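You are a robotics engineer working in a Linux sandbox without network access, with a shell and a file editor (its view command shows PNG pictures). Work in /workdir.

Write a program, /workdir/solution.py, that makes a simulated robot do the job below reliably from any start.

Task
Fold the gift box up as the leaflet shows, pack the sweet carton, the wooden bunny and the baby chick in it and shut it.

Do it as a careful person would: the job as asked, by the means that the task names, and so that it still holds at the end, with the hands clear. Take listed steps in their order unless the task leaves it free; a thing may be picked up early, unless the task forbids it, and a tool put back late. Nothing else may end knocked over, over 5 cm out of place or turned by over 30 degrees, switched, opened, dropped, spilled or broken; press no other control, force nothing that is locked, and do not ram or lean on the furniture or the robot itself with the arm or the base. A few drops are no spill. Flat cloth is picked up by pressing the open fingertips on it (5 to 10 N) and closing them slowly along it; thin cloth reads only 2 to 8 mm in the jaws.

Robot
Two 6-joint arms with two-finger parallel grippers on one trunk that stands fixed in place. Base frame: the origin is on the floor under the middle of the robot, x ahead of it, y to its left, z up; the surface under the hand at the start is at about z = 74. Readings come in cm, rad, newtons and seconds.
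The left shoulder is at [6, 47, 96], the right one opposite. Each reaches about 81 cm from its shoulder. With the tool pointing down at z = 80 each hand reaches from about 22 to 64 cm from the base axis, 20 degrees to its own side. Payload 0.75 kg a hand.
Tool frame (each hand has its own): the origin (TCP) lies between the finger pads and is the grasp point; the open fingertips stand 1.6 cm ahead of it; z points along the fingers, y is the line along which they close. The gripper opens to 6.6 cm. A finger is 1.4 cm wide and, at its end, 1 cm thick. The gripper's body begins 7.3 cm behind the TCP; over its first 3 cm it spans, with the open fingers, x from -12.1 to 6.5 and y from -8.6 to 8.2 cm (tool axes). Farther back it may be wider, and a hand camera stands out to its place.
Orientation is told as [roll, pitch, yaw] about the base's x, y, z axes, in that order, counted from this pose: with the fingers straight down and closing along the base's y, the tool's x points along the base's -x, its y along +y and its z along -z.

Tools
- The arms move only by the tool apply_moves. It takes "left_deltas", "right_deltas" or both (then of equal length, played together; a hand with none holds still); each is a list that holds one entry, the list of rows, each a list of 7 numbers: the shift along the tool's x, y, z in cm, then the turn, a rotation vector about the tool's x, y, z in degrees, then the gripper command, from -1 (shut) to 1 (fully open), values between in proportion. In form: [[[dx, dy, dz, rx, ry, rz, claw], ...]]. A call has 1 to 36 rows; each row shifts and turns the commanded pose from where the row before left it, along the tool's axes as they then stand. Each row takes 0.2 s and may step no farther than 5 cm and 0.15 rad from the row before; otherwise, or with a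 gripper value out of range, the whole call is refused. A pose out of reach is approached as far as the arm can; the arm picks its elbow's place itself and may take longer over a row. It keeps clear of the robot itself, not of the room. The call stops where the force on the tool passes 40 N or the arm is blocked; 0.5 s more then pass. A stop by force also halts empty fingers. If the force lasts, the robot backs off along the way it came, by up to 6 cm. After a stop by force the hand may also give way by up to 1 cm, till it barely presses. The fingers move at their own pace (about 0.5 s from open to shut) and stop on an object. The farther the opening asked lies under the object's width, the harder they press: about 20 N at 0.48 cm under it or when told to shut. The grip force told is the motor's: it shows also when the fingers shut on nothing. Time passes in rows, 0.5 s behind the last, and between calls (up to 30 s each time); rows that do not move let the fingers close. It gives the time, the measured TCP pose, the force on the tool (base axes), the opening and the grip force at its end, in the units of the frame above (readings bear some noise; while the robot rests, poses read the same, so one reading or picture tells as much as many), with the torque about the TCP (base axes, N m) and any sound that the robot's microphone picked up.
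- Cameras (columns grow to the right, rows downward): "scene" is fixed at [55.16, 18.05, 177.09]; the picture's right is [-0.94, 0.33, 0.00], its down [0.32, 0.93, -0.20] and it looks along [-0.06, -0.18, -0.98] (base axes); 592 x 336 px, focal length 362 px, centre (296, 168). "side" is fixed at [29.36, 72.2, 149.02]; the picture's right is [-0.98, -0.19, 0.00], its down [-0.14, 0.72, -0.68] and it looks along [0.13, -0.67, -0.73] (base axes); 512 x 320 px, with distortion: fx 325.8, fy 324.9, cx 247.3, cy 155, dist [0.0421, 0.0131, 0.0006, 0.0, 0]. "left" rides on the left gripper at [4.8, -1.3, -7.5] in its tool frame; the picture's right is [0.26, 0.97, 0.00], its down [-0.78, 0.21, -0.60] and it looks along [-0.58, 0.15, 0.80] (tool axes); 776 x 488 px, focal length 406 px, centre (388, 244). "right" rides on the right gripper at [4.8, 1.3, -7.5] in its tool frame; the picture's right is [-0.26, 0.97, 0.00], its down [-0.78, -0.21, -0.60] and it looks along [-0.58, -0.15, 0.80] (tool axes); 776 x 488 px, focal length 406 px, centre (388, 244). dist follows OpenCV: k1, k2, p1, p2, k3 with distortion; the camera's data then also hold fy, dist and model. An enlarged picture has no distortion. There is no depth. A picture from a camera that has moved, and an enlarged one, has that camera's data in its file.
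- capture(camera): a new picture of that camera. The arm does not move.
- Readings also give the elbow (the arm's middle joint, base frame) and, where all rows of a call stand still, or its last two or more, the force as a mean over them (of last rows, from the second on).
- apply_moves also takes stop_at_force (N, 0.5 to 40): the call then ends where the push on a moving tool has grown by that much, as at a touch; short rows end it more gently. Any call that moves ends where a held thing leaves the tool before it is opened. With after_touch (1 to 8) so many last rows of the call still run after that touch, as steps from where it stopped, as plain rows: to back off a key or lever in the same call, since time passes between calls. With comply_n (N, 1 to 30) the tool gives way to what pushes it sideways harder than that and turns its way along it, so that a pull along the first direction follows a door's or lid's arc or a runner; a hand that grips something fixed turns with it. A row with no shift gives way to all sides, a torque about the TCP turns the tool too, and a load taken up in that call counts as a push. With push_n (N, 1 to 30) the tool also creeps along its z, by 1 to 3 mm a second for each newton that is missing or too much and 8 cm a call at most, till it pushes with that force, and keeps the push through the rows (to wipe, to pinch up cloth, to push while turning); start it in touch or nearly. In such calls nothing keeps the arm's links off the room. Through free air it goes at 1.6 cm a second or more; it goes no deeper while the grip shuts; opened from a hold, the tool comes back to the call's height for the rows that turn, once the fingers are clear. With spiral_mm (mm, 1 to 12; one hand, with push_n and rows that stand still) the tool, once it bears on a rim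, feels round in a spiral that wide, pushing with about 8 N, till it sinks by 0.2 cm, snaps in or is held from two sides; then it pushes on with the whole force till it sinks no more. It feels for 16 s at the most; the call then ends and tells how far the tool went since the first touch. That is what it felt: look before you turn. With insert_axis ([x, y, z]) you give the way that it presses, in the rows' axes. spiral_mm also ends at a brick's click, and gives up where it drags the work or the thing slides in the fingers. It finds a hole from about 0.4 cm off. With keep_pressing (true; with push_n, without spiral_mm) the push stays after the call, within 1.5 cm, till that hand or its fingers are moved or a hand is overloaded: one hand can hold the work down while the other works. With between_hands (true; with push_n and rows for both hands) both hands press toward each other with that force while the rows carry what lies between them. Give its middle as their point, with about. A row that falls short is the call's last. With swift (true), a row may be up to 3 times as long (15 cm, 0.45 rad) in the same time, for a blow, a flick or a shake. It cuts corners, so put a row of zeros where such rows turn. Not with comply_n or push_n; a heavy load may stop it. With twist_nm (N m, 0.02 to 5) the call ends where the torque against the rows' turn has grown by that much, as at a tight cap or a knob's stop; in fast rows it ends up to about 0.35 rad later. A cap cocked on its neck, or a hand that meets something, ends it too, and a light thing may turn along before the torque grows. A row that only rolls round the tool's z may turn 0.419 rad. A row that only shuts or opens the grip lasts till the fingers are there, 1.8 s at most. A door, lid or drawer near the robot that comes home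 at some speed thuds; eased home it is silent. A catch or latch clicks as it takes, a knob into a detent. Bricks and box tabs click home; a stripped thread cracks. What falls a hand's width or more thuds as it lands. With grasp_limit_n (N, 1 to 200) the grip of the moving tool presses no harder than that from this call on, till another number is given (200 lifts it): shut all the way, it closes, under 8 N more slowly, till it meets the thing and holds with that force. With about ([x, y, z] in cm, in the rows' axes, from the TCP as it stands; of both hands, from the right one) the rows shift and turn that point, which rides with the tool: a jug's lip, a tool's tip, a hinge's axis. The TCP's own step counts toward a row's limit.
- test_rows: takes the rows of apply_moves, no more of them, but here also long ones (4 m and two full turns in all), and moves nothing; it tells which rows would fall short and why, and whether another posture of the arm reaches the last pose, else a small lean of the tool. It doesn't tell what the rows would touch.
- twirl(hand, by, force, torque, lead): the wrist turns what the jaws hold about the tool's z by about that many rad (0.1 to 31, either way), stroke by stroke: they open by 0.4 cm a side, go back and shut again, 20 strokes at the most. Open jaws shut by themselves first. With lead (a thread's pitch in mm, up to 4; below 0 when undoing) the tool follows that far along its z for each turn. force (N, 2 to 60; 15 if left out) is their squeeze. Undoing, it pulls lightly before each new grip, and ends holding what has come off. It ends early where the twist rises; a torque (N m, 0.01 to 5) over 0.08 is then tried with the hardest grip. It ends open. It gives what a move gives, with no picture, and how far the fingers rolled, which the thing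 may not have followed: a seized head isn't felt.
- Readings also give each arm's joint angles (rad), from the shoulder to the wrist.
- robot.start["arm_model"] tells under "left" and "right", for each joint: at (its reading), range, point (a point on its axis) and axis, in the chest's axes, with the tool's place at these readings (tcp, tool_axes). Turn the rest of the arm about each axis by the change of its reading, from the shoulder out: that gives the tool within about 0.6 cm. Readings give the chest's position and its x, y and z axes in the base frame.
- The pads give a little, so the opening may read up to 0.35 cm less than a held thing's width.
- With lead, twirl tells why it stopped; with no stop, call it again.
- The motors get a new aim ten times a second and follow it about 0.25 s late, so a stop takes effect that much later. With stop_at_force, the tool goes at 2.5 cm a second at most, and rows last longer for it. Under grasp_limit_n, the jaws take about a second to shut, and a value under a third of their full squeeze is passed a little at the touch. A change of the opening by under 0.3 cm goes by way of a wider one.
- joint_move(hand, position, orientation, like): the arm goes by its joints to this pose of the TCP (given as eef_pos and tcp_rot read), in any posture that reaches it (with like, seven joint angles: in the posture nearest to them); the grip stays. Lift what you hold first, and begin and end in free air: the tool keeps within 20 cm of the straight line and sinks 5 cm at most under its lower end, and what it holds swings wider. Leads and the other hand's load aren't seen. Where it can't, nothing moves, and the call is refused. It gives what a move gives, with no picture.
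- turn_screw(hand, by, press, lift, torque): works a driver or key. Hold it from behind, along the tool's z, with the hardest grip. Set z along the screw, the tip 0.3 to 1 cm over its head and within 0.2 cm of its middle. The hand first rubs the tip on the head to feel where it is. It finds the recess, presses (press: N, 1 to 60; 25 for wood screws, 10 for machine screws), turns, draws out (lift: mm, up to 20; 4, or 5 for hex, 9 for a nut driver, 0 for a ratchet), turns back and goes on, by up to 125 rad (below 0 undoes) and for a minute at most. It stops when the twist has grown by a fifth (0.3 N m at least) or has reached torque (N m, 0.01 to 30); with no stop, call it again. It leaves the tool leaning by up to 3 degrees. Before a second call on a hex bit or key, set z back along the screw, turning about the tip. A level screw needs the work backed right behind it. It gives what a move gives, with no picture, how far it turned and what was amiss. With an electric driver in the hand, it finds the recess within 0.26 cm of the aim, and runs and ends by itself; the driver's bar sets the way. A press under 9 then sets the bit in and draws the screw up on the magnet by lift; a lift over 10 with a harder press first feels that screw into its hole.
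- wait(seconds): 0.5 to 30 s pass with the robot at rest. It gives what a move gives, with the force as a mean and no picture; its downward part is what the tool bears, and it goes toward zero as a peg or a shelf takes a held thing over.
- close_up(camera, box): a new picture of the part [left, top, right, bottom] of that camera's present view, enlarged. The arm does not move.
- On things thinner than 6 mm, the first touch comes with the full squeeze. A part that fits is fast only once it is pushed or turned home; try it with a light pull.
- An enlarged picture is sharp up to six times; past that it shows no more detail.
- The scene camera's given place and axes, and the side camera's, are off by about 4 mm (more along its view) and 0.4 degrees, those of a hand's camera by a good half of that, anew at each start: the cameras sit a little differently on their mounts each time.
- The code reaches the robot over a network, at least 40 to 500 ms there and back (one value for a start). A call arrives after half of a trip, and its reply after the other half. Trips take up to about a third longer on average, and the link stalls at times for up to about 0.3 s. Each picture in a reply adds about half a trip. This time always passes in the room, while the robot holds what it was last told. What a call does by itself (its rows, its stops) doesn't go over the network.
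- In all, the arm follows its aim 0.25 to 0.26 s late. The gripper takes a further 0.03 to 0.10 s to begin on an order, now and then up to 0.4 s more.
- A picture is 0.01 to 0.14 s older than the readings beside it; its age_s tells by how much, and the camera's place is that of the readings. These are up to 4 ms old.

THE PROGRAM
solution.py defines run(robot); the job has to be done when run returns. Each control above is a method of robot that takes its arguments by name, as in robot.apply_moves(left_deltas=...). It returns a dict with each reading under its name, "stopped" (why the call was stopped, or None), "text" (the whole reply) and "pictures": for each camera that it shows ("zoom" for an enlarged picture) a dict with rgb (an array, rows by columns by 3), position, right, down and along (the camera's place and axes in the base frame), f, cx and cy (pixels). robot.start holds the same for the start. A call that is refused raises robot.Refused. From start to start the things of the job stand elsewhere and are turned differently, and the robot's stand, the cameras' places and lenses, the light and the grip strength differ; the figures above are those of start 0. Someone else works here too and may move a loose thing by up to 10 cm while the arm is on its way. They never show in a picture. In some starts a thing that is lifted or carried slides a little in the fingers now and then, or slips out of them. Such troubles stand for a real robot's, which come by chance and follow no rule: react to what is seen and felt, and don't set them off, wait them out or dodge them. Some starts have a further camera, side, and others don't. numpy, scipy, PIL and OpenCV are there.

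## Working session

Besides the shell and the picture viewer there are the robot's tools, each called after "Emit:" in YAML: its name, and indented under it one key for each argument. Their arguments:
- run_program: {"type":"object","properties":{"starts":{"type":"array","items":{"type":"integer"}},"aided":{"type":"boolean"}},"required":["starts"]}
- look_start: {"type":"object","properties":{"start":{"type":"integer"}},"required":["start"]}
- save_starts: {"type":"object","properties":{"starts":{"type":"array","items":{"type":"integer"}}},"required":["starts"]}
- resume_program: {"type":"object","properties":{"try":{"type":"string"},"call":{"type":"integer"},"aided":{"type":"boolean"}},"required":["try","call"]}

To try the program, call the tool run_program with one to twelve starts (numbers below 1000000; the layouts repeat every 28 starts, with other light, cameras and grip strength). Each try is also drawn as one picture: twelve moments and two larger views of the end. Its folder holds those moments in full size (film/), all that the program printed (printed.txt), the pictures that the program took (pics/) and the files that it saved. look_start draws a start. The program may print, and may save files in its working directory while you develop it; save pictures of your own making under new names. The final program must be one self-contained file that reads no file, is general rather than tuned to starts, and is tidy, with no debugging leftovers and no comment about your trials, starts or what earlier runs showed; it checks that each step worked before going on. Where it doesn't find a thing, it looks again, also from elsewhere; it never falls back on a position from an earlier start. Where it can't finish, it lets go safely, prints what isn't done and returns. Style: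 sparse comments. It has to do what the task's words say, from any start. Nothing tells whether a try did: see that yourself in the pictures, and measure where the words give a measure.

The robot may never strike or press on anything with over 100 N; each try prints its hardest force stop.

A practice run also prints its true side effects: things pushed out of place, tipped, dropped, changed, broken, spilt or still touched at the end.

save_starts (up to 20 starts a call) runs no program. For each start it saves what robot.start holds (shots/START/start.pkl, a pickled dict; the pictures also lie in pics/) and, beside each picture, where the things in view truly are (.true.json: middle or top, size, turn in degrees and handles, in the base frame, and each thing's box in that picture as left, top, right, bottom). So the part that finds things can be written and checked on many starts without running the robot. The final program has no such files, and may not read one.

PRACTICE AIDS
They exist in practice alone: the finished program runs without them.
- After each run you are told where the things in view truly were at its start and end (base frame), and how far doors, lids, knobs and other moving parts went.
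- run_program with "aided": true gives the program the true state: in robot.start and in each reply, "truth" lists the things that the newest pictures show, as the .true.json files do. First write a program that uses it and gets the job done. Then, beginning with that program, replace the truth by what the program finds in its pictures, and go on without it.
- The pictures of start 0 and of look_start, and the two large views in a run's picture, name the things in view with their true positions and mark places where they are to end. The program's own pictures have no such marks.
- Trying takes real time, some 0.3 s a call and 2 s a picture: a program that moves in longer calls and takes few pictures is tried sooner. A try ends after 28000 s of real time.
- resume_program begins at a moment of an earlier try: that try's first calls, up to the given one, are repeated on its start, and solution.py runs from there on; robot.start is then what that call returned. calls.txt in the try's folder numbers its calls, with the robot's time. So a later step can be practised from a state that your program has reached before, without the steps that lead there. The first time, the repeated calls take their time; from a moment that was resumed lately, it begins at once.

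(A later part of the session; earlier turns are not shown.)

```bash
cd /workdir && sed -n 220,295p m_task.py && cat m_room.py && cat m_box.py
```

```text
            self.carrying = True
            self.move(h, *[way(p + 3 * Z, R, speed=6) for p, R in path], way(), way())
            self.carrying, self.box = False, boxes[-1]
            self.move(h, way(*path[-1], speed=4), way(), way(grip=1), way(), way(), way(*pose(self.box, *option, 7), speed=8))
            return {}
        return Step(h, plan, [(30, 4), (55, 5)], (12, 0.5), act)

    def lift_front(self, h):
        """Raises the front wall by its edge."""
        forward, edge = self.box.vector(X), self.along(h, 0, 1, 0)

        def pose(a, aside, tilt, camera):
            c, s = polar(a)
            r = np.interp(a, (30, 62), (5.98, 4.8))
            return rim_stance(self.at(h, -WIDE - r * c - 0.1 * s, aside, r * s), forward, edge, tilt, np.interp(a, (0, 6, 17), (-4, 10, 16)), camera)

        def plan(*option):
            return [(way(*pose(a, *option), -1), self.box.folded({"front": a}), ("front",)) for a in (0, 6, 17, 50, 95)]

        def act(*option):
            def arc(*angles):
                error, preload = self.catch_edge(h, *pose(0, *option), forward)
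                self.move(h, *[way(pose(a, *option)[0] + error, pose(a, *option)[1], push=np.interp(a, (45, 72), (preload, 0)) * forward, speed=8) for a in angles])
            # a first short lift leaves the edge off the table, where the fingers get a safe hold of it
            arc(2, 4, 6, 11, 17, 24)
            self.wait(2)
            self.move(h, way(), way(pose(0, *option)[0] - 0.8 * forward + 1.5 * Z, pose(0, *option)[1]))
            arc(2, 4, 6, 11, 17, 25, *np.linspace(33, 100, 11))
            self.wait(5)
            self.move(h, way(self.at(h, -9, option[0], 5.2), speed=8), way(self.at(h, -9.5, option[0], 7)))
            return {"front": 50}
        hold = self.pressing("far floor", OTHER[h], [(2, 3, -22, 30, 182)], (0.7, 0.5, 7, 7, 20), 18)
        return Step(h, plan, [(3.5, 11, 1), (3.5, 11, -1)], (0.4, 3, 0), act, hold)

    def bend(self, h, name, spot, angle, seeds, spread, hold):
        """Pushes a panel over at a spot on its back and keeps it there a while, so that it springs back to stand square."""
        now = self.box[name]

        def pose(a, *option):
            R = self.stance(h, *(np.interp(a, (45, 148), ends) for ends in zip(option[:3], option[-3:])))
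            box = self.box.folded({name: a})
            n = -box.vector(Z, name)
            overhang = 1.2 * np.clip(R[:, 2] @ n, 0, 0.6)  # the panel's free edge then rides on the finger's flank
            return box.point([spot[0], SIDE[h] * spot[1], 0], name) + n * (0.1 + overhang + bear(R, n)), R

        def plan(*option):
            return [(way(*pose(now - 22, *option), -1), self.box, ())] + [(way(*pose(a, *option), -1), self.box.folded({name: a}), (name,)) for a in np.linspace(now, angle, 7)]

        def act(*option):
            self.travel(h, *pose(now - 22, *option), -1)
            self.move(h, *[way(*pose(a, *option), speed=6) for a in np.linspace(now - 22, angle, 18)[1:]])
            self.wait(8)
            self.bent[name] = angle
            self.move(h, *[way(*pose(a, *option), speed=8) for a in np.linspace(angle, 67, 7)[1:]])
            return {name: 0.59 * angle}
        return Step(h, plan, seeds, spread, act, hold)

    def bend_front(self, h, angle):
        return self.bend(h, "front", (-WIDE - 4.8, 2.2), angle, [(-22, 12, 90)], (6, 8, 20), self.on_flap(OTHER[h]))

    def fold_ear(self, h, wall, angle):
        x, seeds = (8.3, [(3, 45, 82, -24, 59, 70)]) if wall == "back" else (-8.3, [(-15, 8, 135, -7, 9, 185), (-18, 38, 40, -12, 62, 76)])
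        return self.bend(h, f"{h} {wall} ear", (x, EAR_AT + 3.9), angle, seeds, (10, 10, 30) * 2, self.on_front(OTHER[h]))

    def fold_wing(self, h, angle):
        seeds = [(4, 68, 150, -50, 69, 182), (5, 60, 85, -45, 59, -80)]
        return self.bend(h, f"{h} wing", (16.8, WING_AT + 4.1), angle, seeds, (10, 8, 30) * 2, self.on_tuck(OTHER[h]))

    def square_back(self, h):
        """Pulls the back wall upright by its ear."""
        name = f"{h} back ear"
        boxes = [self.box.folded({"back": a, name: 90}) for a in (self.box["back"], 90)]

        def pose(box, tilt, camera, back=0):
            R = self.stance(h, 90 - box["back"] - tilt, 0, camera)
            return box.point([8.4, SIDE[h] * (EAR_AT + 3.6), 0], name) - back * R[:, 2], R
from m_box import *

# ---------------------------------------------------------------- clearance
PLATFORM_EDGE, PLATFORM_TOP = 17.0, 83.0


def gap_of(grip):
    return 3.3 * (grip + 1)


def grip_of(gap):
    return gap / 3.3 - 1


@cache
def hand_blocks(grip, loaded=False):
    """The gripper's half y > 0 as blocks in the frame of its fingertips: middles and half sizes. The first four are a finger."""
    g = gap_of(grip) / 2
    spans = [(-w, w, g, g + t, near, far) for w, t, near, far in [(0.7, 1.0, 0, 2.5), (1.5, 1.6, 2.5, 4.5), (2.6, 2.5, 4.5, 7), (3.0, 2.5, 7, 9)]]
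    spans += [(-3, 3, -8.6, 8.6, 8.9, 12), (3, 6.5, -3, 3, 8.5, 11.5), (-12.3, -3, -2.8, 2.8, 10.5, 16), (-3.2, 3.2, -3.5, 3.5, 12, 24)]
    spans += [(-3.3, 3.3, -g, g, -0.5, 1.5)] * loaded
    spans = np.array(spans, np.float32).reshape(-1, 3, 2) * np.float32([[1], [1], [-1]])
    return spans.mean(2), np.abs(spans[:, :, 1] - spans[:, :, 0]) / 2


@cache
def hand_points(grip):
    points = []
    for middle, half in zip(*hand_blocks(grip)):
        grid = np.stack(np.meshgrid(*[np.linspace(-1, 1, 2 + int(h)) for h in half]), -1).reshape(-1, 3)
        points.append(middle + grid[np.abs(grid).max(1) == 1] * half)
    points = np.concatenate(points)
    points = points[points[:, 1] >= 0]
    return np.r_[points, points * [1, -1, 1]]


def panel_points():
    x, y = (a.ravel() for a in np.meshgrid(np.arange(-10.5, 28, 1.5), np.arange(-21, 22, 1.5)))
    label = label_at(x, y)
    return np.r_[label[label >= 0], EDGE_PANEL[::2]], np.r_[np.c_[x, y, 0 * x][label >= 0], EDGE_AT[::2]]


SPOT_PANEL, SPOT_AT = panel_points()


def box_cloud(box, touched=()):
    """Points on the card, each with the first block of the hand that has to keep off it."""
    first = np.where(np.isin(SPOT_PANEL, [INDEX.get(name, -1) for name in touched]), 3, 0)
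    return np.c_[np.einsum("nij,nj->ni", box.R[SPOT_PANEL], SPOT_AT) + box.t[SPOT_PANEL], first].astype(np.float32)


def arm_cloud(arm, p, R, grip):
    elbow, wrist = arm.posture(p, R)[2], p - arm.hand * R[:, 2]
    ring = 3.2 * np.array([(np.cos(a), np.sin(a), 0) for a in np.arange(8) * np.pi / 4]) @ tool_axes(wrist - elbow, Z + 0.01 * X).T
    points = np.r_[hand_points(grip) @ R.T + p, (np.linspace(elbow, wrist, 12)[:, None] + ring).reshape(-1, 3)]
    return np.c_[points, np.zeros(len(points))].astype(np.float32)


def off_platform(p, R, grip):
    out = hand_points(grip) @ R.T + p - [PLATFORM_EDGE, 0, PLATFORM_TOP]
    return np.maximum(out[:, 0], out[:, 2]).min()


def leeway(arm, p, R, grip, force=(0, 0, 0)):
    """How readily the robot takes the command for this pose, which it keeps off its platform by its own readings; on the scale of a clearance."""
    q = arm.posture(p, R)[0] - arm.offset
    return 2 * off_platform(*arm.fk(q - (arm.slack(q, force)[1] if np.any(force) else 0)), grip) - 0.4 - 2 * arm.shy


def clearance(arm, p, R, grip, cloud, elbow, loaded=False):
    """How near the hand and the forearm come to these points and the platform, and the hand behind its tips to the table."""
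    middle, half = hand_blocks(grip, loaded)
    local = np.float32(R.T) @ cloud[:, :3].T - np.float32(R.T @ p)[:, None]
    x, y, z = local
    close = x * x + y * y + (z + 11) ** 2 < 280
    d = np.abs(np.array([x[close], np.abs(y[close]), z[close]]) - middle[:, :, None]) - half[:, :, None]
    d = np.sqrt((np.maximum(d, 0) ** 2).sum(1)) + np.minimum(d.max(1), 0)
    near = d[np.arange(len(d))[:, None] >= cloud[close, 3]].min(initial=5.0)
    low = p + (middle * [1, 0, 1]) @ R.T - (half + middle * Y) @ np.abs(R.T)
    near = min(near, low[1:, 2].min() - TABLE)
    if (np.maximum(low[:, 0] - PLATFORM_EDGE, low[:, 2] - PLATFORM_TOP) < 2.5 + arm.shy).any():
        near = min(near, off_platform(p, R, grip), leeway(arm, p, R, grip))
    link = np.float32(R.T @ (elbow - p) + arm.hand * Z)
    z = z + np.float32(arm.hand)
    t = np.clip((x * link[0] + y * link[1] + z * link[2]) / (link @ link), 0, 1)
    return float(min(near, np.sqrt(((x - t * link[0]) ** 2 + (y - t * link[1]) ** 2 + (z - t * link[2]) ** 2).min(initial=1e4)) - 4.0))
from m_core import *

# ---------------------------------------------------------------- the box
# Box frame: origin under the middle of the floor, x toward the lid, y to the left; z = 0 is the card's mid-plane.
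CARD = 0.2
LONG, WIDE, HIGH = 9.07, 5.35, 6.0
LID_AT, TUCK_AT, EAR_AT, WING_AT, TOP_AT, INNER_AT = 11.35, 21.83, 8.85, 8.27, 15.07, 15.57


def mirrored(half):
    return half + [(x, -y) for x, y in half[::-1]]


def box_panels():
    """name: (parent, point on the crease, its axis, outline in the flat blank)"""
    panels = {
        "floor": (None, (0, 0), Z, mirrored([(WIDE, LONG), (-WIDE, LONG)])),
        "front": ("floor", (-WIDE, 0), Y, mirrored([(-10.24, 0.2), (-10.55, 0.8), (-11.33, 1.1), (-11.33, EAR_AT), (-WIDE, EAR_AT)])),
        "back": ("floor", (WIDE, 0), -Y, mirrored([(LID_AT, EAR_AT), (WIDE, EAR_AT)])),
        "lid": ("back", (LID_AT, 0), -Y, mirrored([(TUCK_AT, WING_AT), (LID_AT, WING_AT)])),
        "tuck": ("lid", (TUCK_AT, 0), -Y, mirrored([(27.26, 5.62), (27.1, 6.48), (26.62, 7.18), (25.92, 7.66), (25.06, 7.84), (TUCK_AT, 7.84)])),
    }
    ear = [(11.17, EAR_AT), (11.0, 11.32), (9.57, 13.78), (5.97, 13.78), (5.58, 13.42), (5.58, EAR_AT)]
    wing = [(21.34, WING_AT), (19.49, 13.44), (15.94, 13.44), (14.63, 12.55), (13.51, 11.65), (12.62, 10.76), (12.03, 9.87), (11.7, 9.0), (11.58, WING_AT)]
    sides = [
        ("front ear", "front", EAR_AT, [(-x, y) for x, y in ear]),
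        ("back ear", "back", EAR_AT, ear),
        ("wing", "lid", WING_AT, wing),
        ("outer", "floor", LONG, [(5.44, LONG), (5.44, TOP_AT), (-5.44, TOP_AT), (-5.44, LONG)]),
        ("top", "outer", TOP_AT, [(5.1, TOP_AT), (5.1, INNER_AT), (-5.1, INNER_AT), (-5.1, TOP_AT)]),
        ("inner", "top", INNER_AT, [(5.1, INNER_AT), (4.85, 21.38), (3.9, 21.38), (3.7, 21.58), (1.95, 21.58), (1.75, 21.38), (-1.75, 21.38),
                                    (-1.95, 21.58), (-3.7, 21.58), (-3.9, 21.38), (-4.85, 21.38), (-5.1, INNER_AT)]),
    ]
    for side, s in zip(HANDS, (1, -1)):
        for name, parent, at, outline in sides:
            parent = parent if parent in panels else f"{side} {parent}"
            panels[f"{side} {name}"] = (parent, (0, s * at), s * X, [(x, s * y) for x, y in outline])
    return panels


PANELS = box_panels()
NAMES = list(PANELS)
INDEX = {name: i for i, name in enumerate(NAMES)}
GRID = 20  # cells a cm in the map of the flat blank


def flat_map():
    labels = np.full((44 * GRID, 48 * GRID), -1, np.int32)
    for i, (_, _, _, outline) in enumerate(PANELS.values()):
        corners = ((np.array(outline) + [14, 24]) * GRID - 0.5)[:, ::-1]
        cv2.fillPoly(labels, [np.round(corners * 16).astype(np.int32)], i, shift=4)
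    return labels


LABELS = flat_map()


def label_at(x, y):
    i = np.clip(((x + 14) * GRID).astype(int), 0, LABELS.shape[0] - 1)
    j = np.clip(((y + 24) * GRID).astype(int), 0, LABELS.shape[1] - 1)
    return LABELS[i, j]


def edge_samples(step=0.45):
    """Points along the panels' edges: panel, place, direction and outward normal, in the flat blank."""
    out = []
    for i, (_, _, _, outline) in enumerate(PANELS.values()):
        poly = np.c_[outline, np.zeros(len(outline))]
        sign = np.sign(np.cross(poly, np.roll(poly, -1, 0))[:, 2].sum())
        for a, b in zip(poly, np.roll(poly, -1, 0)):
            length = np.linalg.norm(b - a)
            n = int((length - 0.4) / step)
            for s in 0.2 + (np.arange(n) + 0.5) / max(n, 1) * (length - 0.4):
                t = (b - a) / length
                out.append((i, a + s * t, t, sign * np.cross(t, Z)))
    return [np.array(column) for column in zip(*out)]


EDGE_PANEL, EDGE_AT, EDGE_ALONG, EDGE_OUT = edge_samples()


class Box:
    """state: x, y, yaw, then the fold of each crease; angles in degrees."""

    def __init__(self, state):
        self.state = np.array(state, float)
        n = len(NAMES)
        self.R, self.t = np.empty((n, 3, 3)), np.empty((n, 3))
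        self.R[0], self.t[0] = turn(Z, state[2]), [state[0], state[1], TABLE + CARD / 2]
        for i in range(1, n):
            parent, at, axis, _ = PANELS[NAMES[i]]
            k, at = INDEX[parent], np.array([*at, 0.0])
            self.R[i] = self.R[k] @ turn(axis, state[2 + i])
            self.t[i] = self.t[k] + (self.R[k] - self.R[i]) @ at

    def __getitem__(self, name):
        return self.state[2 + INDEX[name]]

    def over(self, side):
        """How far a side's inner wall is rolled over its outer wall."""
        return self[f"{side} top"] + self[f"{side} inner"]

    def placed(self, place):
        return Box(np.r_[place, self.state[3:]])

    def folded(self, folds):
        state = self.state.copy()
        for name, angle in folds.items():
            state[2 + INDEX[name]] = angle
        return box_of(tuple(state))

    def point(self, p, panel="floor"):
        i = INDEX[panel]
        return np.asarray(p, float) @ self.R[i].T + self.t[i]

    def vector(self, v, panel="floor"):
        return np.asarray(v, float) @ self.R[INDEX[panel]].T

    def local(self, p, panel="floor"):
        i = INDEX[panel]
        return (np.asarray(p, float) - self.t[i]) @ self.R[i]

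    def edges(self, k, lift):
        R = self.R[EDGE_PANEL[k]]
        return np.einsum("nij,nj->ni", R, EDGE_AT[k]) + R[:, :, 2] * lift[:, None] + self.t[EDGE_PANEL[k]]

    def cast(self, origin, rays, panels=None):
        """The first panel that each ray meets (-1 for none) and how far along the ray it lies."""
        label, depth = np.full(len(rays), -1), np.full(len(rays), np.inf)
        for i in range(len(NAMES)) if panels is None else panels:
            o, d = (origin - self.t[i]) @ self.R[i], rays @ self.R[i]
            s = np.clip(-o[2] / (d[:, 2] + 1e-12), -1e4, 1e4)
            hit = (label_at(o[0] + s * d[:, 0], o[1] + s * d[:, 1]) == i) & (s > 0) & (s < depth)
            label[hit], depth[hit] = i, s[hit]
        return label, depth


@lru_cache(500)
def box_of(state):
    return Box(state)


def flat_box(x, y, yaw):
    return Box(np.r_[x, y, yaw, np.zeros(len(NAMES) - 1)])
```

```bash
cd /workdir && cat m_core.py m_motion.py && cat dev.py
```

```text
import math
import re
from collections import Counter
from contextlib import suppress
from functools import cache, lru_cache

import cv2
import numpy as np
from scipy.ndimage import map_coordinates
from scipy.optimize import least_squares
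from scipy.spatial.transform import Rotation

TABLE = 74.0
HANDS = ("left", "right")
TIP = 1.6  # fingertips ahead of the TCP
X, Y, Z = np.eye(3)
DOWN = np.diag([-1.0, 1.0, -1.0])
JOINTS = [0, 1, 3, 4, 5, 6]
LAG = np.array([4.8, 2.8, 8.8, 3.6, 2.3, 5.6]) / 1000  # joint friction, as the angle by which a joint trails
LAG_LOADED = np.array([0.0, 1.4, 0.0, 0.0, 0.0, 0.0]) / 1000  # this and the next two: rad for each N m
GIVE = np.array([12.0, 3.5, 5.0, 40.0, 9.0, 40.0]) / 1000
SAG = np.array([0.0, 2.9, 2.0, 10.0, 8.0, 0.0]) / 1000


class Failed(Exception):
    """A step went wrong and may be tried again."""


class Stuck(Exception):
    """The job can't be finished."""


def unit(v):
    v = np.asarray(v, float)
    return v / np.linalg.norm(v, axis=-1, keepdims=True)


def rot(v):
    return cv2.Rodrigues(np.asarray(v, float))[0]


def turn(axis, degrees):
    return rot(np.asarray(axis, float) * np.radians(degrees))


def rotvec(R):
    return Rotation.from_matrix(R).as_rotvec()


def from_rpy(rpy):
    return Rotation.from_euler("xyz", rpy).as_matrix() @ DOWN


def cross(a, b):
    return np.array([a[1] * b[2] - a[2] * b[1], a[2] * b[0] - a[0] * b[2], a[0] * b[1] - a[1] * b[0]])


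def tool_axes(along, closing):
    z = along / math.hypot(*along)
    x = cross(closing, z)
    x = x / math.hypot(*x)
    return np.array([x, cross(z, x), z]).T


class Arm:
    """Kinematics of one arm. True poses are those of the fingertips, with the joints' offsets added."""

    def __init__(self, name, start):
        m = start["arm_model"][name]
        chest = np.array([0.0, 0.0, round(start["chest position"][2], 1)])
        self.name = name
        self.at = np.array(m["at"])[JOINTS]
        self.points = np.array(m["point"])[JOINTS] + chest
        self.axes = unit(np.array(m["axis"])[JOINTS])
        self.limits = np.array(m["range"])[JOINTS]
        self.R = Rotation.from_matrix(np.array(m["tool_axes"]).T).as_matrix()
        self.tip = np.array(m["tcp"]) + chest + TIP * self.R[:, 2]
        self.offset, self.shy = np.zeros(6), 0.0
        self.measure()
        self.grip = 1.0
        self.read(start)
        self.reset()
        self.sent, self.lessons = (self.raw[0] + [0.15, 0.05, 0.9], DOWN), 0
        cam = start["pictures"][name]
        axes = self.raw[1].T @ np.column_stack([cam["right"], cam["down"], cam["along"]])
        self.told_mount = np.array([4.8, -1.3 if name == "left" else 1.3, -7.5 - TIP]), Rotation.from_matrix(axes).as_matrix()
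        self.mount = self.told_mount

    def measure(self):
        tip, _, P, A = self.chain(np.zeros(6))
        self.shoulder, self.sense = P[1], np.sign(A[0, 2])
        self.upper, self.fore, self.hand = (np.linalg.norm(v) for v in (P[2] - P[1], P[4] - P[2], tip - P[4]))
        self.crook = math.atan2(*(P[2] - P[1])[::2])

    def read(self, r):
        n = self.name
        R = from_rpy(r[n + "_tcp_rot"])
        self.raw = (np.array(r[n + "_eef_pos"]) + TIP * R[:, 2], R)
        self.q = self.ik(*self.raw, np.array(r[n + "_joint angles"])[JOINTS])[0]
        self.gap = r[n + "_finger_gap"]
        self.force = np.array(r[n + "_force"])

    def reset(self):
        self.sent = self.raw
        self.lead = np.zeros(6)
        self.q_goal = self.q.copy()
        self.push, self.twist = np.zeros(3), 0.0

    def learn(self):
        """Corrects the reckoning of the commanded pose by where a move through free air has left the arm."""
        self.lessons += 1
        miss = self.pose[0] - self.goal[0]
        if np.linalg.norm(miss) > 0.9:
            self.sent = self.fk(self.q + self.lead - self.slack(self.q, np.zeros(3))[1])
        else:
            self.sent = (self.sent[0] + np.clip(miss, -0.5, 0.5) * max(1 / (self.lessons + 1), 0.15), self.sent[1])

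    def slack(self, q, force):
        """How far each joint trails its command, and how far it gives way under the arm's weight, that force and the hand's twist."""
        p, _, P, A = self.chain(q)
        masses = np.array([(P[1] + P[2]) / 2, (P[2] + P[4]) / 2, 0.6 * P[4] + 0.4 * p])
        borne = np.array([7.8, 6.9, 8.8]) * (np.arange(6)[:, None] <= [1, 2, 4])
        lever = borne @ masses - borne.sum(1)[:, None] * P
        weight = (lever[:, 0] * A[:, 1] - lever[:, 1] * A[:, 0]) / 100
        return LAG + LAG_LOADED * np.abs(weight), SAG * weight - GIVE * (np.cross(A, p - P) @ force / 100 + self.twist * A[:, 2])

    def chain(self, q):
        R, t, P, A = np.eye(3), np.zeros(3), np.empty((6, 3)), np.empty((6, 3))
        for i in range(6):
            P[i], A[i] = R @ self.points[i] + t, R @ self.axes[i]
            R = R @ rot(self.axes[i] * (q[i] - self.at[i]))
            t = P[i] - R @ self.points[i]
        return R @ self.tip + t, R @ self.R, P, A

    def fk(self, q):
        return self.chain(q)[:2]

    def ik(self, p, R, q):
        q = np.array(q, float)
        for _ in range(25):
            p0, R0, P, A = self.chain(q)
            e = np.r_[p - p0, 20 * cv2.Rodrigues(R @ R0.T)[0].ravel()]
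            if np.abs(e).max() < 2e-3:
                break
            J = np.vstack([np.cross(A, p0 - P).T, 20 * A.T])
            d = J.T @ np.linalg.solve(J @ J.T + 0.05 * np.eye(6), e)
            q = np.clip(q + d * min(1.0, 0.4 / np.abs(d).max()), *self.limits.T)
        return q, np.abs(e).max()

    def posture(self, p, R):
        """Joint angles for this pose with the elbow up and the wrist bent down, how far it is out of reach, and the elbow."""
        x, y, z = p - self.hand * R[:, 2] - self.shoulder
        r, heading, a, b = math.hypot(x, y), math.atan2(y, x), self.upper, self.fore
        bend = math.acos(min(max((r * r + z * z - a * a - b * b) / (2 * a * b), -1), 1))
        rise = math.atan2(r, z) - math.atan2(b * math.sin(bend), a + b * math.cos(bend))
        ch, sh, c, s = math.cos(heading), math.sin(heading), math.cos(rise + bend), math.sin(rise + bend)
        W = np.array([[ch * c, sh * c, -s], [-sh, ch, 0], [ch * s, sh * s, c]]) @ R
        q = np.array([self.sense * heading, rise - self.crook, bend + self.crook, self.sense * math.atan2(W[1, 2], W[0, 2]),
                      math.acos(min(W[2, 2], 1)), self.sense * math.atan2(W[2, 1], -W[2, 0])])
        elbow = self.shoulder + a * np.array([ch * math.sin(rise), sh * math.sin(rise), math.cos(rise)])
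        return q, max(math.hypot(r, z) - a - b, 0), elbow

    @property
    def pose(self):
        return self.fk(self.q + self.offset)

    @property
    def goal(self):
        return self.fk(self.q_goal + self.offset)

    def camera(self, q=None):
        p, R = self.fk((self.q if q is None else q) + self.offset)
        return p + R @ self.mount[0], R @ self.mount[1]
from m_room import *
from m_track import *

# ---------------------------------------------------------------- motion
OTHER = {"left": "right", "right": "left"}
SIDE = {"left": 1, "right": -1}


def way(p=None, R=None, grip=None, push=(0, 0, 0), speed=None):
    """A waypoint: the fingertips' place, the tool's axes, the grip, the force that the tool is to exert, and cm/s."""
    return p, R, grip, np.asarray(push, float), speed


def ease(arm, q, miss):
    """How far a posture is from the joints' limits, a stretched elbow and a straight wrist, on the scale of a clearance."""
    inside = np.minimum(q - arm.limits[:, 0], arm.limits[:, 1] - q).min()
    return min(8 * inside - 1.2, 40 * inside - 2.5, 8 * (q[2] - 0.35), 10 * abs(q[4]) - 2) - 2 * miss


class Motion:
    def __init__(self, robot):
        self.robot = robot
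        self.arms = {h: Arm(h, robot.start) for h in HANDS}
        self.reply = robot.start
        self.box = None
        self.carrying = False
        self.trail = {h: [] for h in HANDS}
        self.clicks = 0
        self.things = np.zeros((0, 4), np.float32)

    def call(self, name, **args):
        r = self.reply = getattr(self.robot, name)(**args)
        if "left_eef_pos" in r:
            for arm in self.arms.values():
                arm.read(r)
        self.clicks += r["text"].count("click")
        return r

    def steps(self, arm, points, start=None):
        """Cuts waypoints into one step (true joint angles, grip, force) for each row."""
        q, grip, push = start or (arm.q_goal + arm.offset, arm.grip, arm.push)
        a = (*arm.fk(q), grip, push, 15)
        out = []
        for w in points:
            b = [old if new is None else new for old, new in zip(a, way(*w))]
            v = rotvec(b[1] @ a[1].T)
            n = max(1, int(np.ceil(max(np.linalg.norm(b[0] - a[0]) / (0.2 * b[4]), np.linalg.norm(v) / 0.1, np.linalg.norm(b[3] - a[3]) / 9) - 1e-3)))
            for t in np.arange(1, n + 1) / n:
                q, miss = arm.ik(a[0] + (b[0] - a[0]) * t, rot(v * t) @ a[1], q)
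                if miss > 0.05:
                    raise Failed(f"the {arm.name} hand can't reach {np.round(b[0], 1)}")
                out.append((q, a[2] + (b[2] - a[2]) * t, a[3] + (b[3] - a[3]) * t))
            a = b
        return out

    def rows(self, arm, steps):
        rows, states = [], []
        q0, (p0, R0), lead, jaws = arm.q_goal, arm.sent, arm.lead, arm.grip
        for q, grip, push in steps:
            q = q - arm.offset
            lag, sag = arm.slack(q, push)
            lead = np.clip(lead + 5 * (q - q0), -lag, lag)
            p, R = arm.fk(q + lead - sag)
            shift, v = R0.T @ (p - TIP * R[:, 2] - p0) + TIP * Z, rotvec(R0.T @ R)
            shift, v = shift / max(1, np.linalg.norm(shift) / 4.95), v / max(1, np.linalg.norm(v) / 0.148)
            R = R0 @ rot(v)
            p = p0 + R0 @ (shift - TIP * Z) + TIP * R[:, 2]
            if abs(grip - jaws) > 0.1 or abs(grip) > 0.999:
                jaws = float(np.clip(grip, -1, 1))
            rows.append([*map(float, shift), *map(float, np.degrees(v)), jaws])
            q0, p0, R0 = q, p, R
            states.append((q, lead, (p, R), jaws, push))
        return rows, states

    def play(self, plans, **args):
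        """Runs steps, the same number for each hand. Card that springs from a finger does not end the move."""
        while n := min(36, *map(len, plans.values())):
            held = {h: (arm.q_goal + arm.offset, arm.grip, arm.push) for h, arm in self.arms.items() if arm.push.any()}
            parts = {h: self.rows(self.arms[h], steps[:n]) for h, steps in plans.items()}
            r = self.call("apply_moves", **{h + "_deltas": [rows] for h, (rows, _) in parts.items()}, **args)
            if row := re.search(r"row (\d+)", r["stopped"] or ""):
                n = min(n, max(int(row[1]), 1))
            for h, (_, states) in parts.items():
                arm = self.arms[h]
                arm.q_goal, arm.lead, arm.sent, arm.grip, arm.push = states[n - 1]
                self.trail[h] += plans[h][:n]
            short = [h for h in plans if f"{h} hand out of reach" in r["text"]]
            for h in HANDS if r["stopped"] else short:
                self.arms[h].reset()
            if short:
                self.arms[short[0]].shy = min(self.arms[short[0]].shy + 0.5, 1.0)
                raise Failed(f"the {short[0]} hand fell short")
            if r["stopped"] and (self.carrying or "left the tool" not in r["stopped"]):
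                raise Failed(r["stopped"])
            plans = {h: steps[n - bool(r["stopped"]):] for h, steps in plans.items()}
            if r["stopped"]:
                plans = {h: [step] * min(map(len, plans.values())) for h, step in held.items()} | plans

    def move(self, h, *points, **args):
        self.play({h: self.steps(self.arms[h], points)}, **args)

    def press(self, h, force):
        """Corrects the push of a hand that is in touch by what it reads."""
        arm = self.arms[h]
        self.move(h, way(push=arm.push + force + arm.force))

    def wait(self, seconds):
        self.call("wait", seconds=seconds)

    def back_out(self, h):
        """Takes a hand back along the way that it has come since it left free air."""
        trail = [(q, grip, np.zeros(3)) for q, grip, _ in self.trail[h][::-1]]
        for skipped in (0, 4, 12, max(len(trail) - 1, 0)):
            with suppress(Failed):
                self.play({h: trail[skipped:] + trail[-1:] * 2}, grasp_limit_n=200)
                break
        self.trail[h] = []

    def obstacles(self, h):
        other = self.arms[OTHER[h]]
        return np.concatenate([self.things, arm_cloud(other, *other.goal, other.grip)] + ([box_cloud(self.box)] if self.box else []))

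    def swing(self, arm, q0, q1, grip):
        """Steps from one posture to another, by the joints."""
        t = np.linspace(0, 1, 30)
        poses = [arm.fk(q0 + (q1 - q0) * s) for s in t]
        cost = np.cumsum([0] + [max(np.linalg.norm(b[0] - a[0]) / 4.0, np.linalg.norm(rotvec(b[1] @ a[1].T)) / 0.12, np.abs(q1 - q0).max() / 29 / 0.2)
                                for a, b in zip(poses, poses[1:])]) + 1e-6 * t
        marks = np.r_[np.linspace(0, cost[-1], 2 + int(cost[-1]))[1:-1], np.maximum(cost[-1] - np.array([0.35, 0.08]), cost[-1] * 0.6), cost[-1]]
        return [(q0 + (q1 - q0) * s, grip, np.zeros(3)) for s in np.interp(np.sort(marks), cost, t)]

    def route(self, h, p, R, grip, load=0):
        """Steps through free air to that pose, by the first of some detours that keeps clear of everything."""
        arm = self.arms[h]
        cloud = self.obstacles(h)
        q0, (q1, miss) = arm.q_goal + arm.offset, arm.ik(p, R, arm.posture(p, R)[0])
        if miss > 0.02:
            raise Failed(f"the {h} hand can't reach {np.round(p, 1)}")

        def room_at(q):
            tip, axes, P, _ = arm.chain(q)
            return min(clearance(arm, tip, axes, grip_of(load) if load else grip, cloud, P[2], load > 0), tip[2] - TABLE), tip

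        ends = [(q0, *arm.fk(q0)), (q1, p, R)]
        room = [min(room_at(q)[0], 2.0) - 0.1 for q, _, _ in ends]
        rng = np.random.default_rng(0)
        # a detour leads from either end back along the tool, to the hand's own side, up and toward the robot
        detours = [(0, 0, 0, 0), (0, 0, 6, 0), (6, 0, 0, 0), (5, 0, 8, 0), (10, 0, 0, 0), (0, 10, 6, 0), (3, 12, 5, 4), (5, 0, 16, 0), (6, 14, 12, 0), (6, 22, 16, 0)]
        detours = [np.array([d, d]) for d in detours]
        best = (-np.inf, None, None)
        for i in range(70):
            detour = detours[i] if i < len(detours) else best[2] + rng.normal(size=(2, 4)) * [3, 6, 4, 3] * (rng.random((2, 4)) < 0.5)
            vias = [arm.ik(e - back * A[:, 2] + [-near, SIDE[h] * aside, up], A, q)[0] for (q, e, A), (back, aside, up, near) in zip(ends, detour) if i]
            path = [q0, *vias, q1]
            legs = [self.swing(arm, a, b, grip) for a, b in zip(path, path[1:])]
            steps = [s for leg in legs[:-1] for s in leg[:-3] + leg[-1:]] + legs[-1]
            margin = np.inf
            for q, _, _ in steps:
                near, tip = room_at(q)
                need = min(2.0, *(r + 0.25 * np.linalg.norm(tip - e[1]) for r, e in zip(room, ends)))
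                margin = min(margin, near - need)
                if margin < best[0]:
                    break
            if margin > best[0]:
                best = (margin, steps, detour)
            if best[0] > -0.02 * i:
                break
        if best[0] < -1.2:
            raise Failed(f"the {h} hand has no free way to {np.round(p, 1)}")
        return best[1]

    def travel(self, h, p, R, grip=None, load=0):
        arm = self.arms[h]
        grip = arm.grip if grip is None else grip
        if grip < arm.grip:
            self.play({h: [(arm.q_goal + arm.offset, grip, np.zeros(3))]})
        steps = self.route(h, p, R, arm.grip, load)
        steps[-3:] = [(q, grip, push) for q, _, push in steps[-3:]]
        self.trail[h] = []
        self.play({h: steps})
        self.trail[h] = steps[-1:]
        arm.learn()

    def settle(self, h, within=0.15):
        arm = self.arms[h]
        for _ in range(3):
            if np.linalg.norm(arm.pose[0] - arm.goal[0]) < within:
                break
            q, arm.q_goal = arm.q_goal + arm.offset, arm.q.copy()
            self.play({h: [(q, arm.grip, np.zeros(3))]})
            arm.learn()
import pickle, time, copy, traceback, os
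os.environ['OMP_NUM_THREADS']=os.environ['OPENBLAS_NUM_THREADS']='1'
from m_job import *
cv2.setNumThreads(1)
np.set_printoptions(precision=1,suppress=True,linewidth=200)
SEEN=set();T0=time.time();LIMIT=[1e12];PROBE=[]
START=int(os.getcwd().split('start')[-1]) if 'start' in os.getcwd() else -1
class Spy:
    def __init__(s,robot,n=0):
        s.r=robot;s.start=robot.start;s.Refused=robot.Refused;s.n=n;s.truth={};s.fresh=set();s.t=0;s.last={}
        s.take(robot.start)
    def take(s,r):
        s.t=r.get('time_s',s.t)
        for t in r.get('truth') or []: s.truth[t['name']]=t;s.fresh.add(t['name'])
    def __getattr__(s,k):
        if k.startswith('__'): raise AttributeError(k)
        def f(**a):
            s.n+=1
            r=getattr(s.r,k)(**a); s.take(r)
            return r
        return f
def log(*a,f='log.txt',**k):
    with open(f,'a') as o: print(*a,file=o,**k)
def vlog(*a,**k): log(*a,f='verbose.txt',**k)
def both(*a,**k): log(*a,**k);vlog(*a,**k)
def tkey(n): return 'gift box '+{'front':'front wall','back':'back wall','tuck':'tuck flap'}.get(n,n.replace('outer','outer wall').replace('inner','inner wall').replace('top','wall top').replace('wing','lid wing'))
def abbr(n): return ''.join(w[0] for w in n.split()).upper()+('' if ' ' in n else n[1])
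def to_cal(M,p):
    a,b,(dy,)=M.frame;return turn(Z,dy)@(np.array(p,float)-[*a,0])+[*b,0]
def true_box(M):
    T=M.robot.truth;b=T['gift box']
    return Box([*to_cal(M,b['centre'])[:2],b['yaw']+90+M.frame[2][0]]+[T[tkey(n)]['now'] if tkey(n) in T else M.box[n] for n in NAMES[1:]])
def short(M,state=None,key='a'):
    T=M.robot.truth;last=M.robot.last.setdefault(key,{});out=[]
    if state is None:
        if 'gift box' not in T: return ''
        state=true_box(M).state;b=T['gift box'];ex=[b['centre'][2],b['tilt']]
    else: ex=[74.1,0]
    for n,v in zip(NAMES[1:],state[3:]):
        if abs(v-last.get(n,0))>1.5: last[n]=v;out.append(abbr(n)+f'{v:.0f}')
    v=np.r_[state[:3],ex]
    if np.abs((v-last.get('box',0))/[.25,.25,1.5,.25,1.5]).max()>1: last['box']=v;out.append('box(%.1f %.1f %.0f'%tuple(v[:3])+(' z%.1f t%.0f)'%tuple(v[3:]) if v[3]>74.25 or v[4]>1 else ')'))
    for k in('sweet carton','wooden bunny','baby chick'):
        if k in T and key=='v':
            t=T[k];v=np.r_[to_cal(M,t['centre']),t['yaw'],t['tilt']]
            if k in last and np.abs((v-last[k])/[.3,.3,.3,5,5]).max()>1:
                out.append(k.split()[1]+'(%.1f %.1f %.1f %.0f t%.0f)'%(*Box(state).local(v[:3]),v[3]-state[2],v[4]));last[k]=v
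            last.setdefault(k,v)
    return ' '.join(out)
def pack_view(v): return dict(png=cv2.imencode('.png',v.picture['rgb'])[1],f=v.f,cx=v.centre[0],cy=v.centre[1],pose=(v.p,v.R))
def unpack_view(d):
    p=dict(d,rgb=cv2.imdecode(d['png'],1));v=View(p,d['gains'] if 'gains' in d else balance(p),d['pose']);v.rgb=p['rgb'];return v
class Dev(Job):
    aided=False
    frame=((0,0),(0,0),(0,))
    def ckpt(s):
        s.vs=None;rb,rp=s.robot,s.reply;s.robot=s.reply=None;lens=s.lens;s.lens=copy.copy(lens)
        s.lens.__dict__={k:v for k,v in lens.__dict__.items() if k in('f','centre','size','p','R')}
        pickle.dump((s,rb.n,rb.truth),open(f'ck_{rb.n}.pkl','wb'));s.robot,s.reply=rb,rp
    def move(s,h,*p,**a):
        try: super().move(h,*p,**a)
        finally:
            arm=s.arms[h];heard=' '.join(l for l in s.reply.get('text','').split('\n') if 'heard' in l)[:80]
            vlog('  ',s.robot.n,h[0],'%.1f %.1f %.2f'%tuple(s.box.local(arm.pose[0])+[0,0,.1]),'e %.1f %.1f %.1f'%tuple(s.box.R[0].T@(arm.pose[0]-arm.goal[0])),'f %.0f %.0f %.0f'%tuple(arm.force),'g%.1f'%arm.gap,short(s,key='v'),heard)
    def call(s,name,**a):
        r=super().call(name,**a)
        if 'out of reach' in r.get('text',''): both(' [SHORT',s.robot.n,[l[:300] for l in r['text'].split('\n') if 'out of reach' in l],']',end='')
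        for l in r.get('text','').split('\n'):
            k=re.sub(r'[-\d., ]+','',l)[:60]
            if k not in SEEN: SEEN.add(k);log(s.robot.n,l[:300],f='lines.txt')
        if r.get('stopped'): both(' [STOP',s.robot.n,r['stopped'][:70]+']',end='')
        return r
    def travel(s,h,*p,**a):
        super().travel(h,*p,**a)
        if s.box and (t:=short(s,key='v')): vlog('  ',s.robot.n,h[0],'travel',t)
    def choose(s,work,hold=None,**k):
        r=super().choose(work,hold,**k);vlog('   chose',work.h,'%.1f'%r[0],r[1],r[2]);log(' %s%s%.1f'%(work.h[0],'+'*bool(hold),r[0]),end='');return r
    def next_step(s):
        if time.time()>LIMIT[0] or (PROBE and s.box['back']>30): raise Stuck('real time is up')
        s.ckpt();n=s.robot.n;todo=super().next_step()
        if todo: both('\n%d %ds cpu%d %dm'%(n,s.robot.t,time.process_time(),(time.time()-T0)/60),todo[0]+':',end='');vlog()
        return todo
    def perform(s,*a):
        try: return super().perform(*a)
        except Failed as e: both(' FAILED',e,end='');raise
    def record(s,views,prior,folds,kind,seen=None):
        R=s.robot
        if s.aided:
            for y,h in((12,'left'),(-12,'right')):
                if kind=='look' and any(tkey(n) not in R.fresh for n in NAMES[1:] if (h in n or ' ' not in n) and not('ear' in n and s.box.over(h)>150)): s.around(s.box.point([0,y,3]),6)
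        rec=dict(kind=kind,prior=prior,folds=folds,state=true_box(s).state if s.aided else None,fresh=set(R.fresh),truth=copy.deepcopy(R.truth),held=s.held and s.held[:2],
            arms={h:(*a.pose,a.grip,a.q+a.offset) for h,a in s.arms.items()},views=[dict(pack_view(v),gains=s.gains['scene' if v.size[0]==s.lens.size[0] else min(HANDS,key=lambda h:np.linalg.norm(s.arms[h].camera()[0]-v.p))]) for v in views],locked=dict(s.locked),seen=seen,tries=dict(s.tries))
        pickle.dump(rec,open(f'look_{R.n:04d}.pkl','wb'))
    def aim(s,h,gift):
        d=super().aim(h,gift);log(' aim',d,end='');return d
def figs(s):
    b=Box(s);return np.r_[s[:3],b['front'],b['back'],b['back']+b['lid'],b['tuck'],[v for h in HANDS for v in(b[h+' front ear'],b[h+' back ear'],b[h+' wing'],b[h+' outer'],b.over(h))]]
FN='x y yaw Fr Ba Tot Tu LFE LBE LW LO LV RFE RBE RW RO RV'.split()
FP=[[]]*3+[['front'],['back'],['back','lid'],['tuck']]+[[h+' '+p for p in ps] for h in HANDS for ps in(['front ear'],['back ear'],['wing'],['outer'],['top','inner'])]
TOL=np.array([.3,.3,2,6,5,5,8]+[9,9,8,6,9]*2)
class Aided(Dev):
    aided=True
    kind='look'
    def views(s,*a):
        s.robot.fresh=set();s.vs=super().views(*a);return s.vs
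    def see(s,folds):
        box,q=super().see(folds);s.record(s.vs,s.box.state,folds,s.kind,(box.state,q));s.vs=None
        t=true_box(s).state
        bad=['%s %.1f/%.1f'%(n,a,b) for n,a,b,tol,ps in zip(FN,figs(box.state),figs(t),TOL,FP) if abs(a-b)>tol and all(tkey(p) in s.robot.fresh for p in ps)]
        if s.kind=='look': both(' ->',short(s,box.state),end='')
        if q<.7 or bad and s.kind=='look': both(' !q%.2f@%d'%(q,s.robot.n),*bad,'tilt%.0f'%s.robot.truth['gift box']['tilt'] if s.robot.truth['gift box']['tilt']>2 else '',end='')
        vlog();return box,q
    def confirm(s):
        s.kind='confirm'
        try: super().confirm()
        finally: s.kind='look'
    def find_gifts(s):
        n=s.robot.n;super().find_gifts()
        if s.frame[0][0]: both(' {%d pics'%(s.robot.n-n),*['%s(%.1f %.1f|%.1f %.1f t%.0f)'%(k[:2],*s.box.local(g.foot)[:2],*s.box.local(to_cal(s,T['centre']))[:2],T['tilt']) for k,g in s.gifts.items() for T in [t for n_,t in s.robot.truth.items() if n_.endswith(k) and 'goal' not in n_][:1] if s.inside(g) or np.linalg.norm((to_cal(s,T['centre'])-g.foot)[:2])>1.3],'}',end='')
    def calibrate(s):
        super().calibrate();t=true_box(s)
        s.frame=(t.state[:2],s.box.state[:2],(s.box.state[2]-t.state[2],))
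        log('cal',s.box.state[:3],t.state[:3],list(s.gifts),end='')
def go(robot,cls,resume=None,then=None):
    if resume:
        M,n,T=pickle.load(open('/workdir/runs/'+resume,'rb'));M.__class__=cls;M.robot=Spy(robot,n);M.reply=robot.start;M.robot.truth={**T,**M.robot.truth}
    else: M=cls(Spy(robot))
    try:
        if not resume: M.calibrate()
        if then: then(M)
        else: M.work()
        both('\nDONE')
    except Exception as e:
        both('\nEND',e if isinstance(e,(Failed,Stuck)) else traceback.format_exc()[-1200:])
    M.ckpt();both(M.robot.n,'%ds cpu%d'%(M.robot.t,time.process_time()))
```

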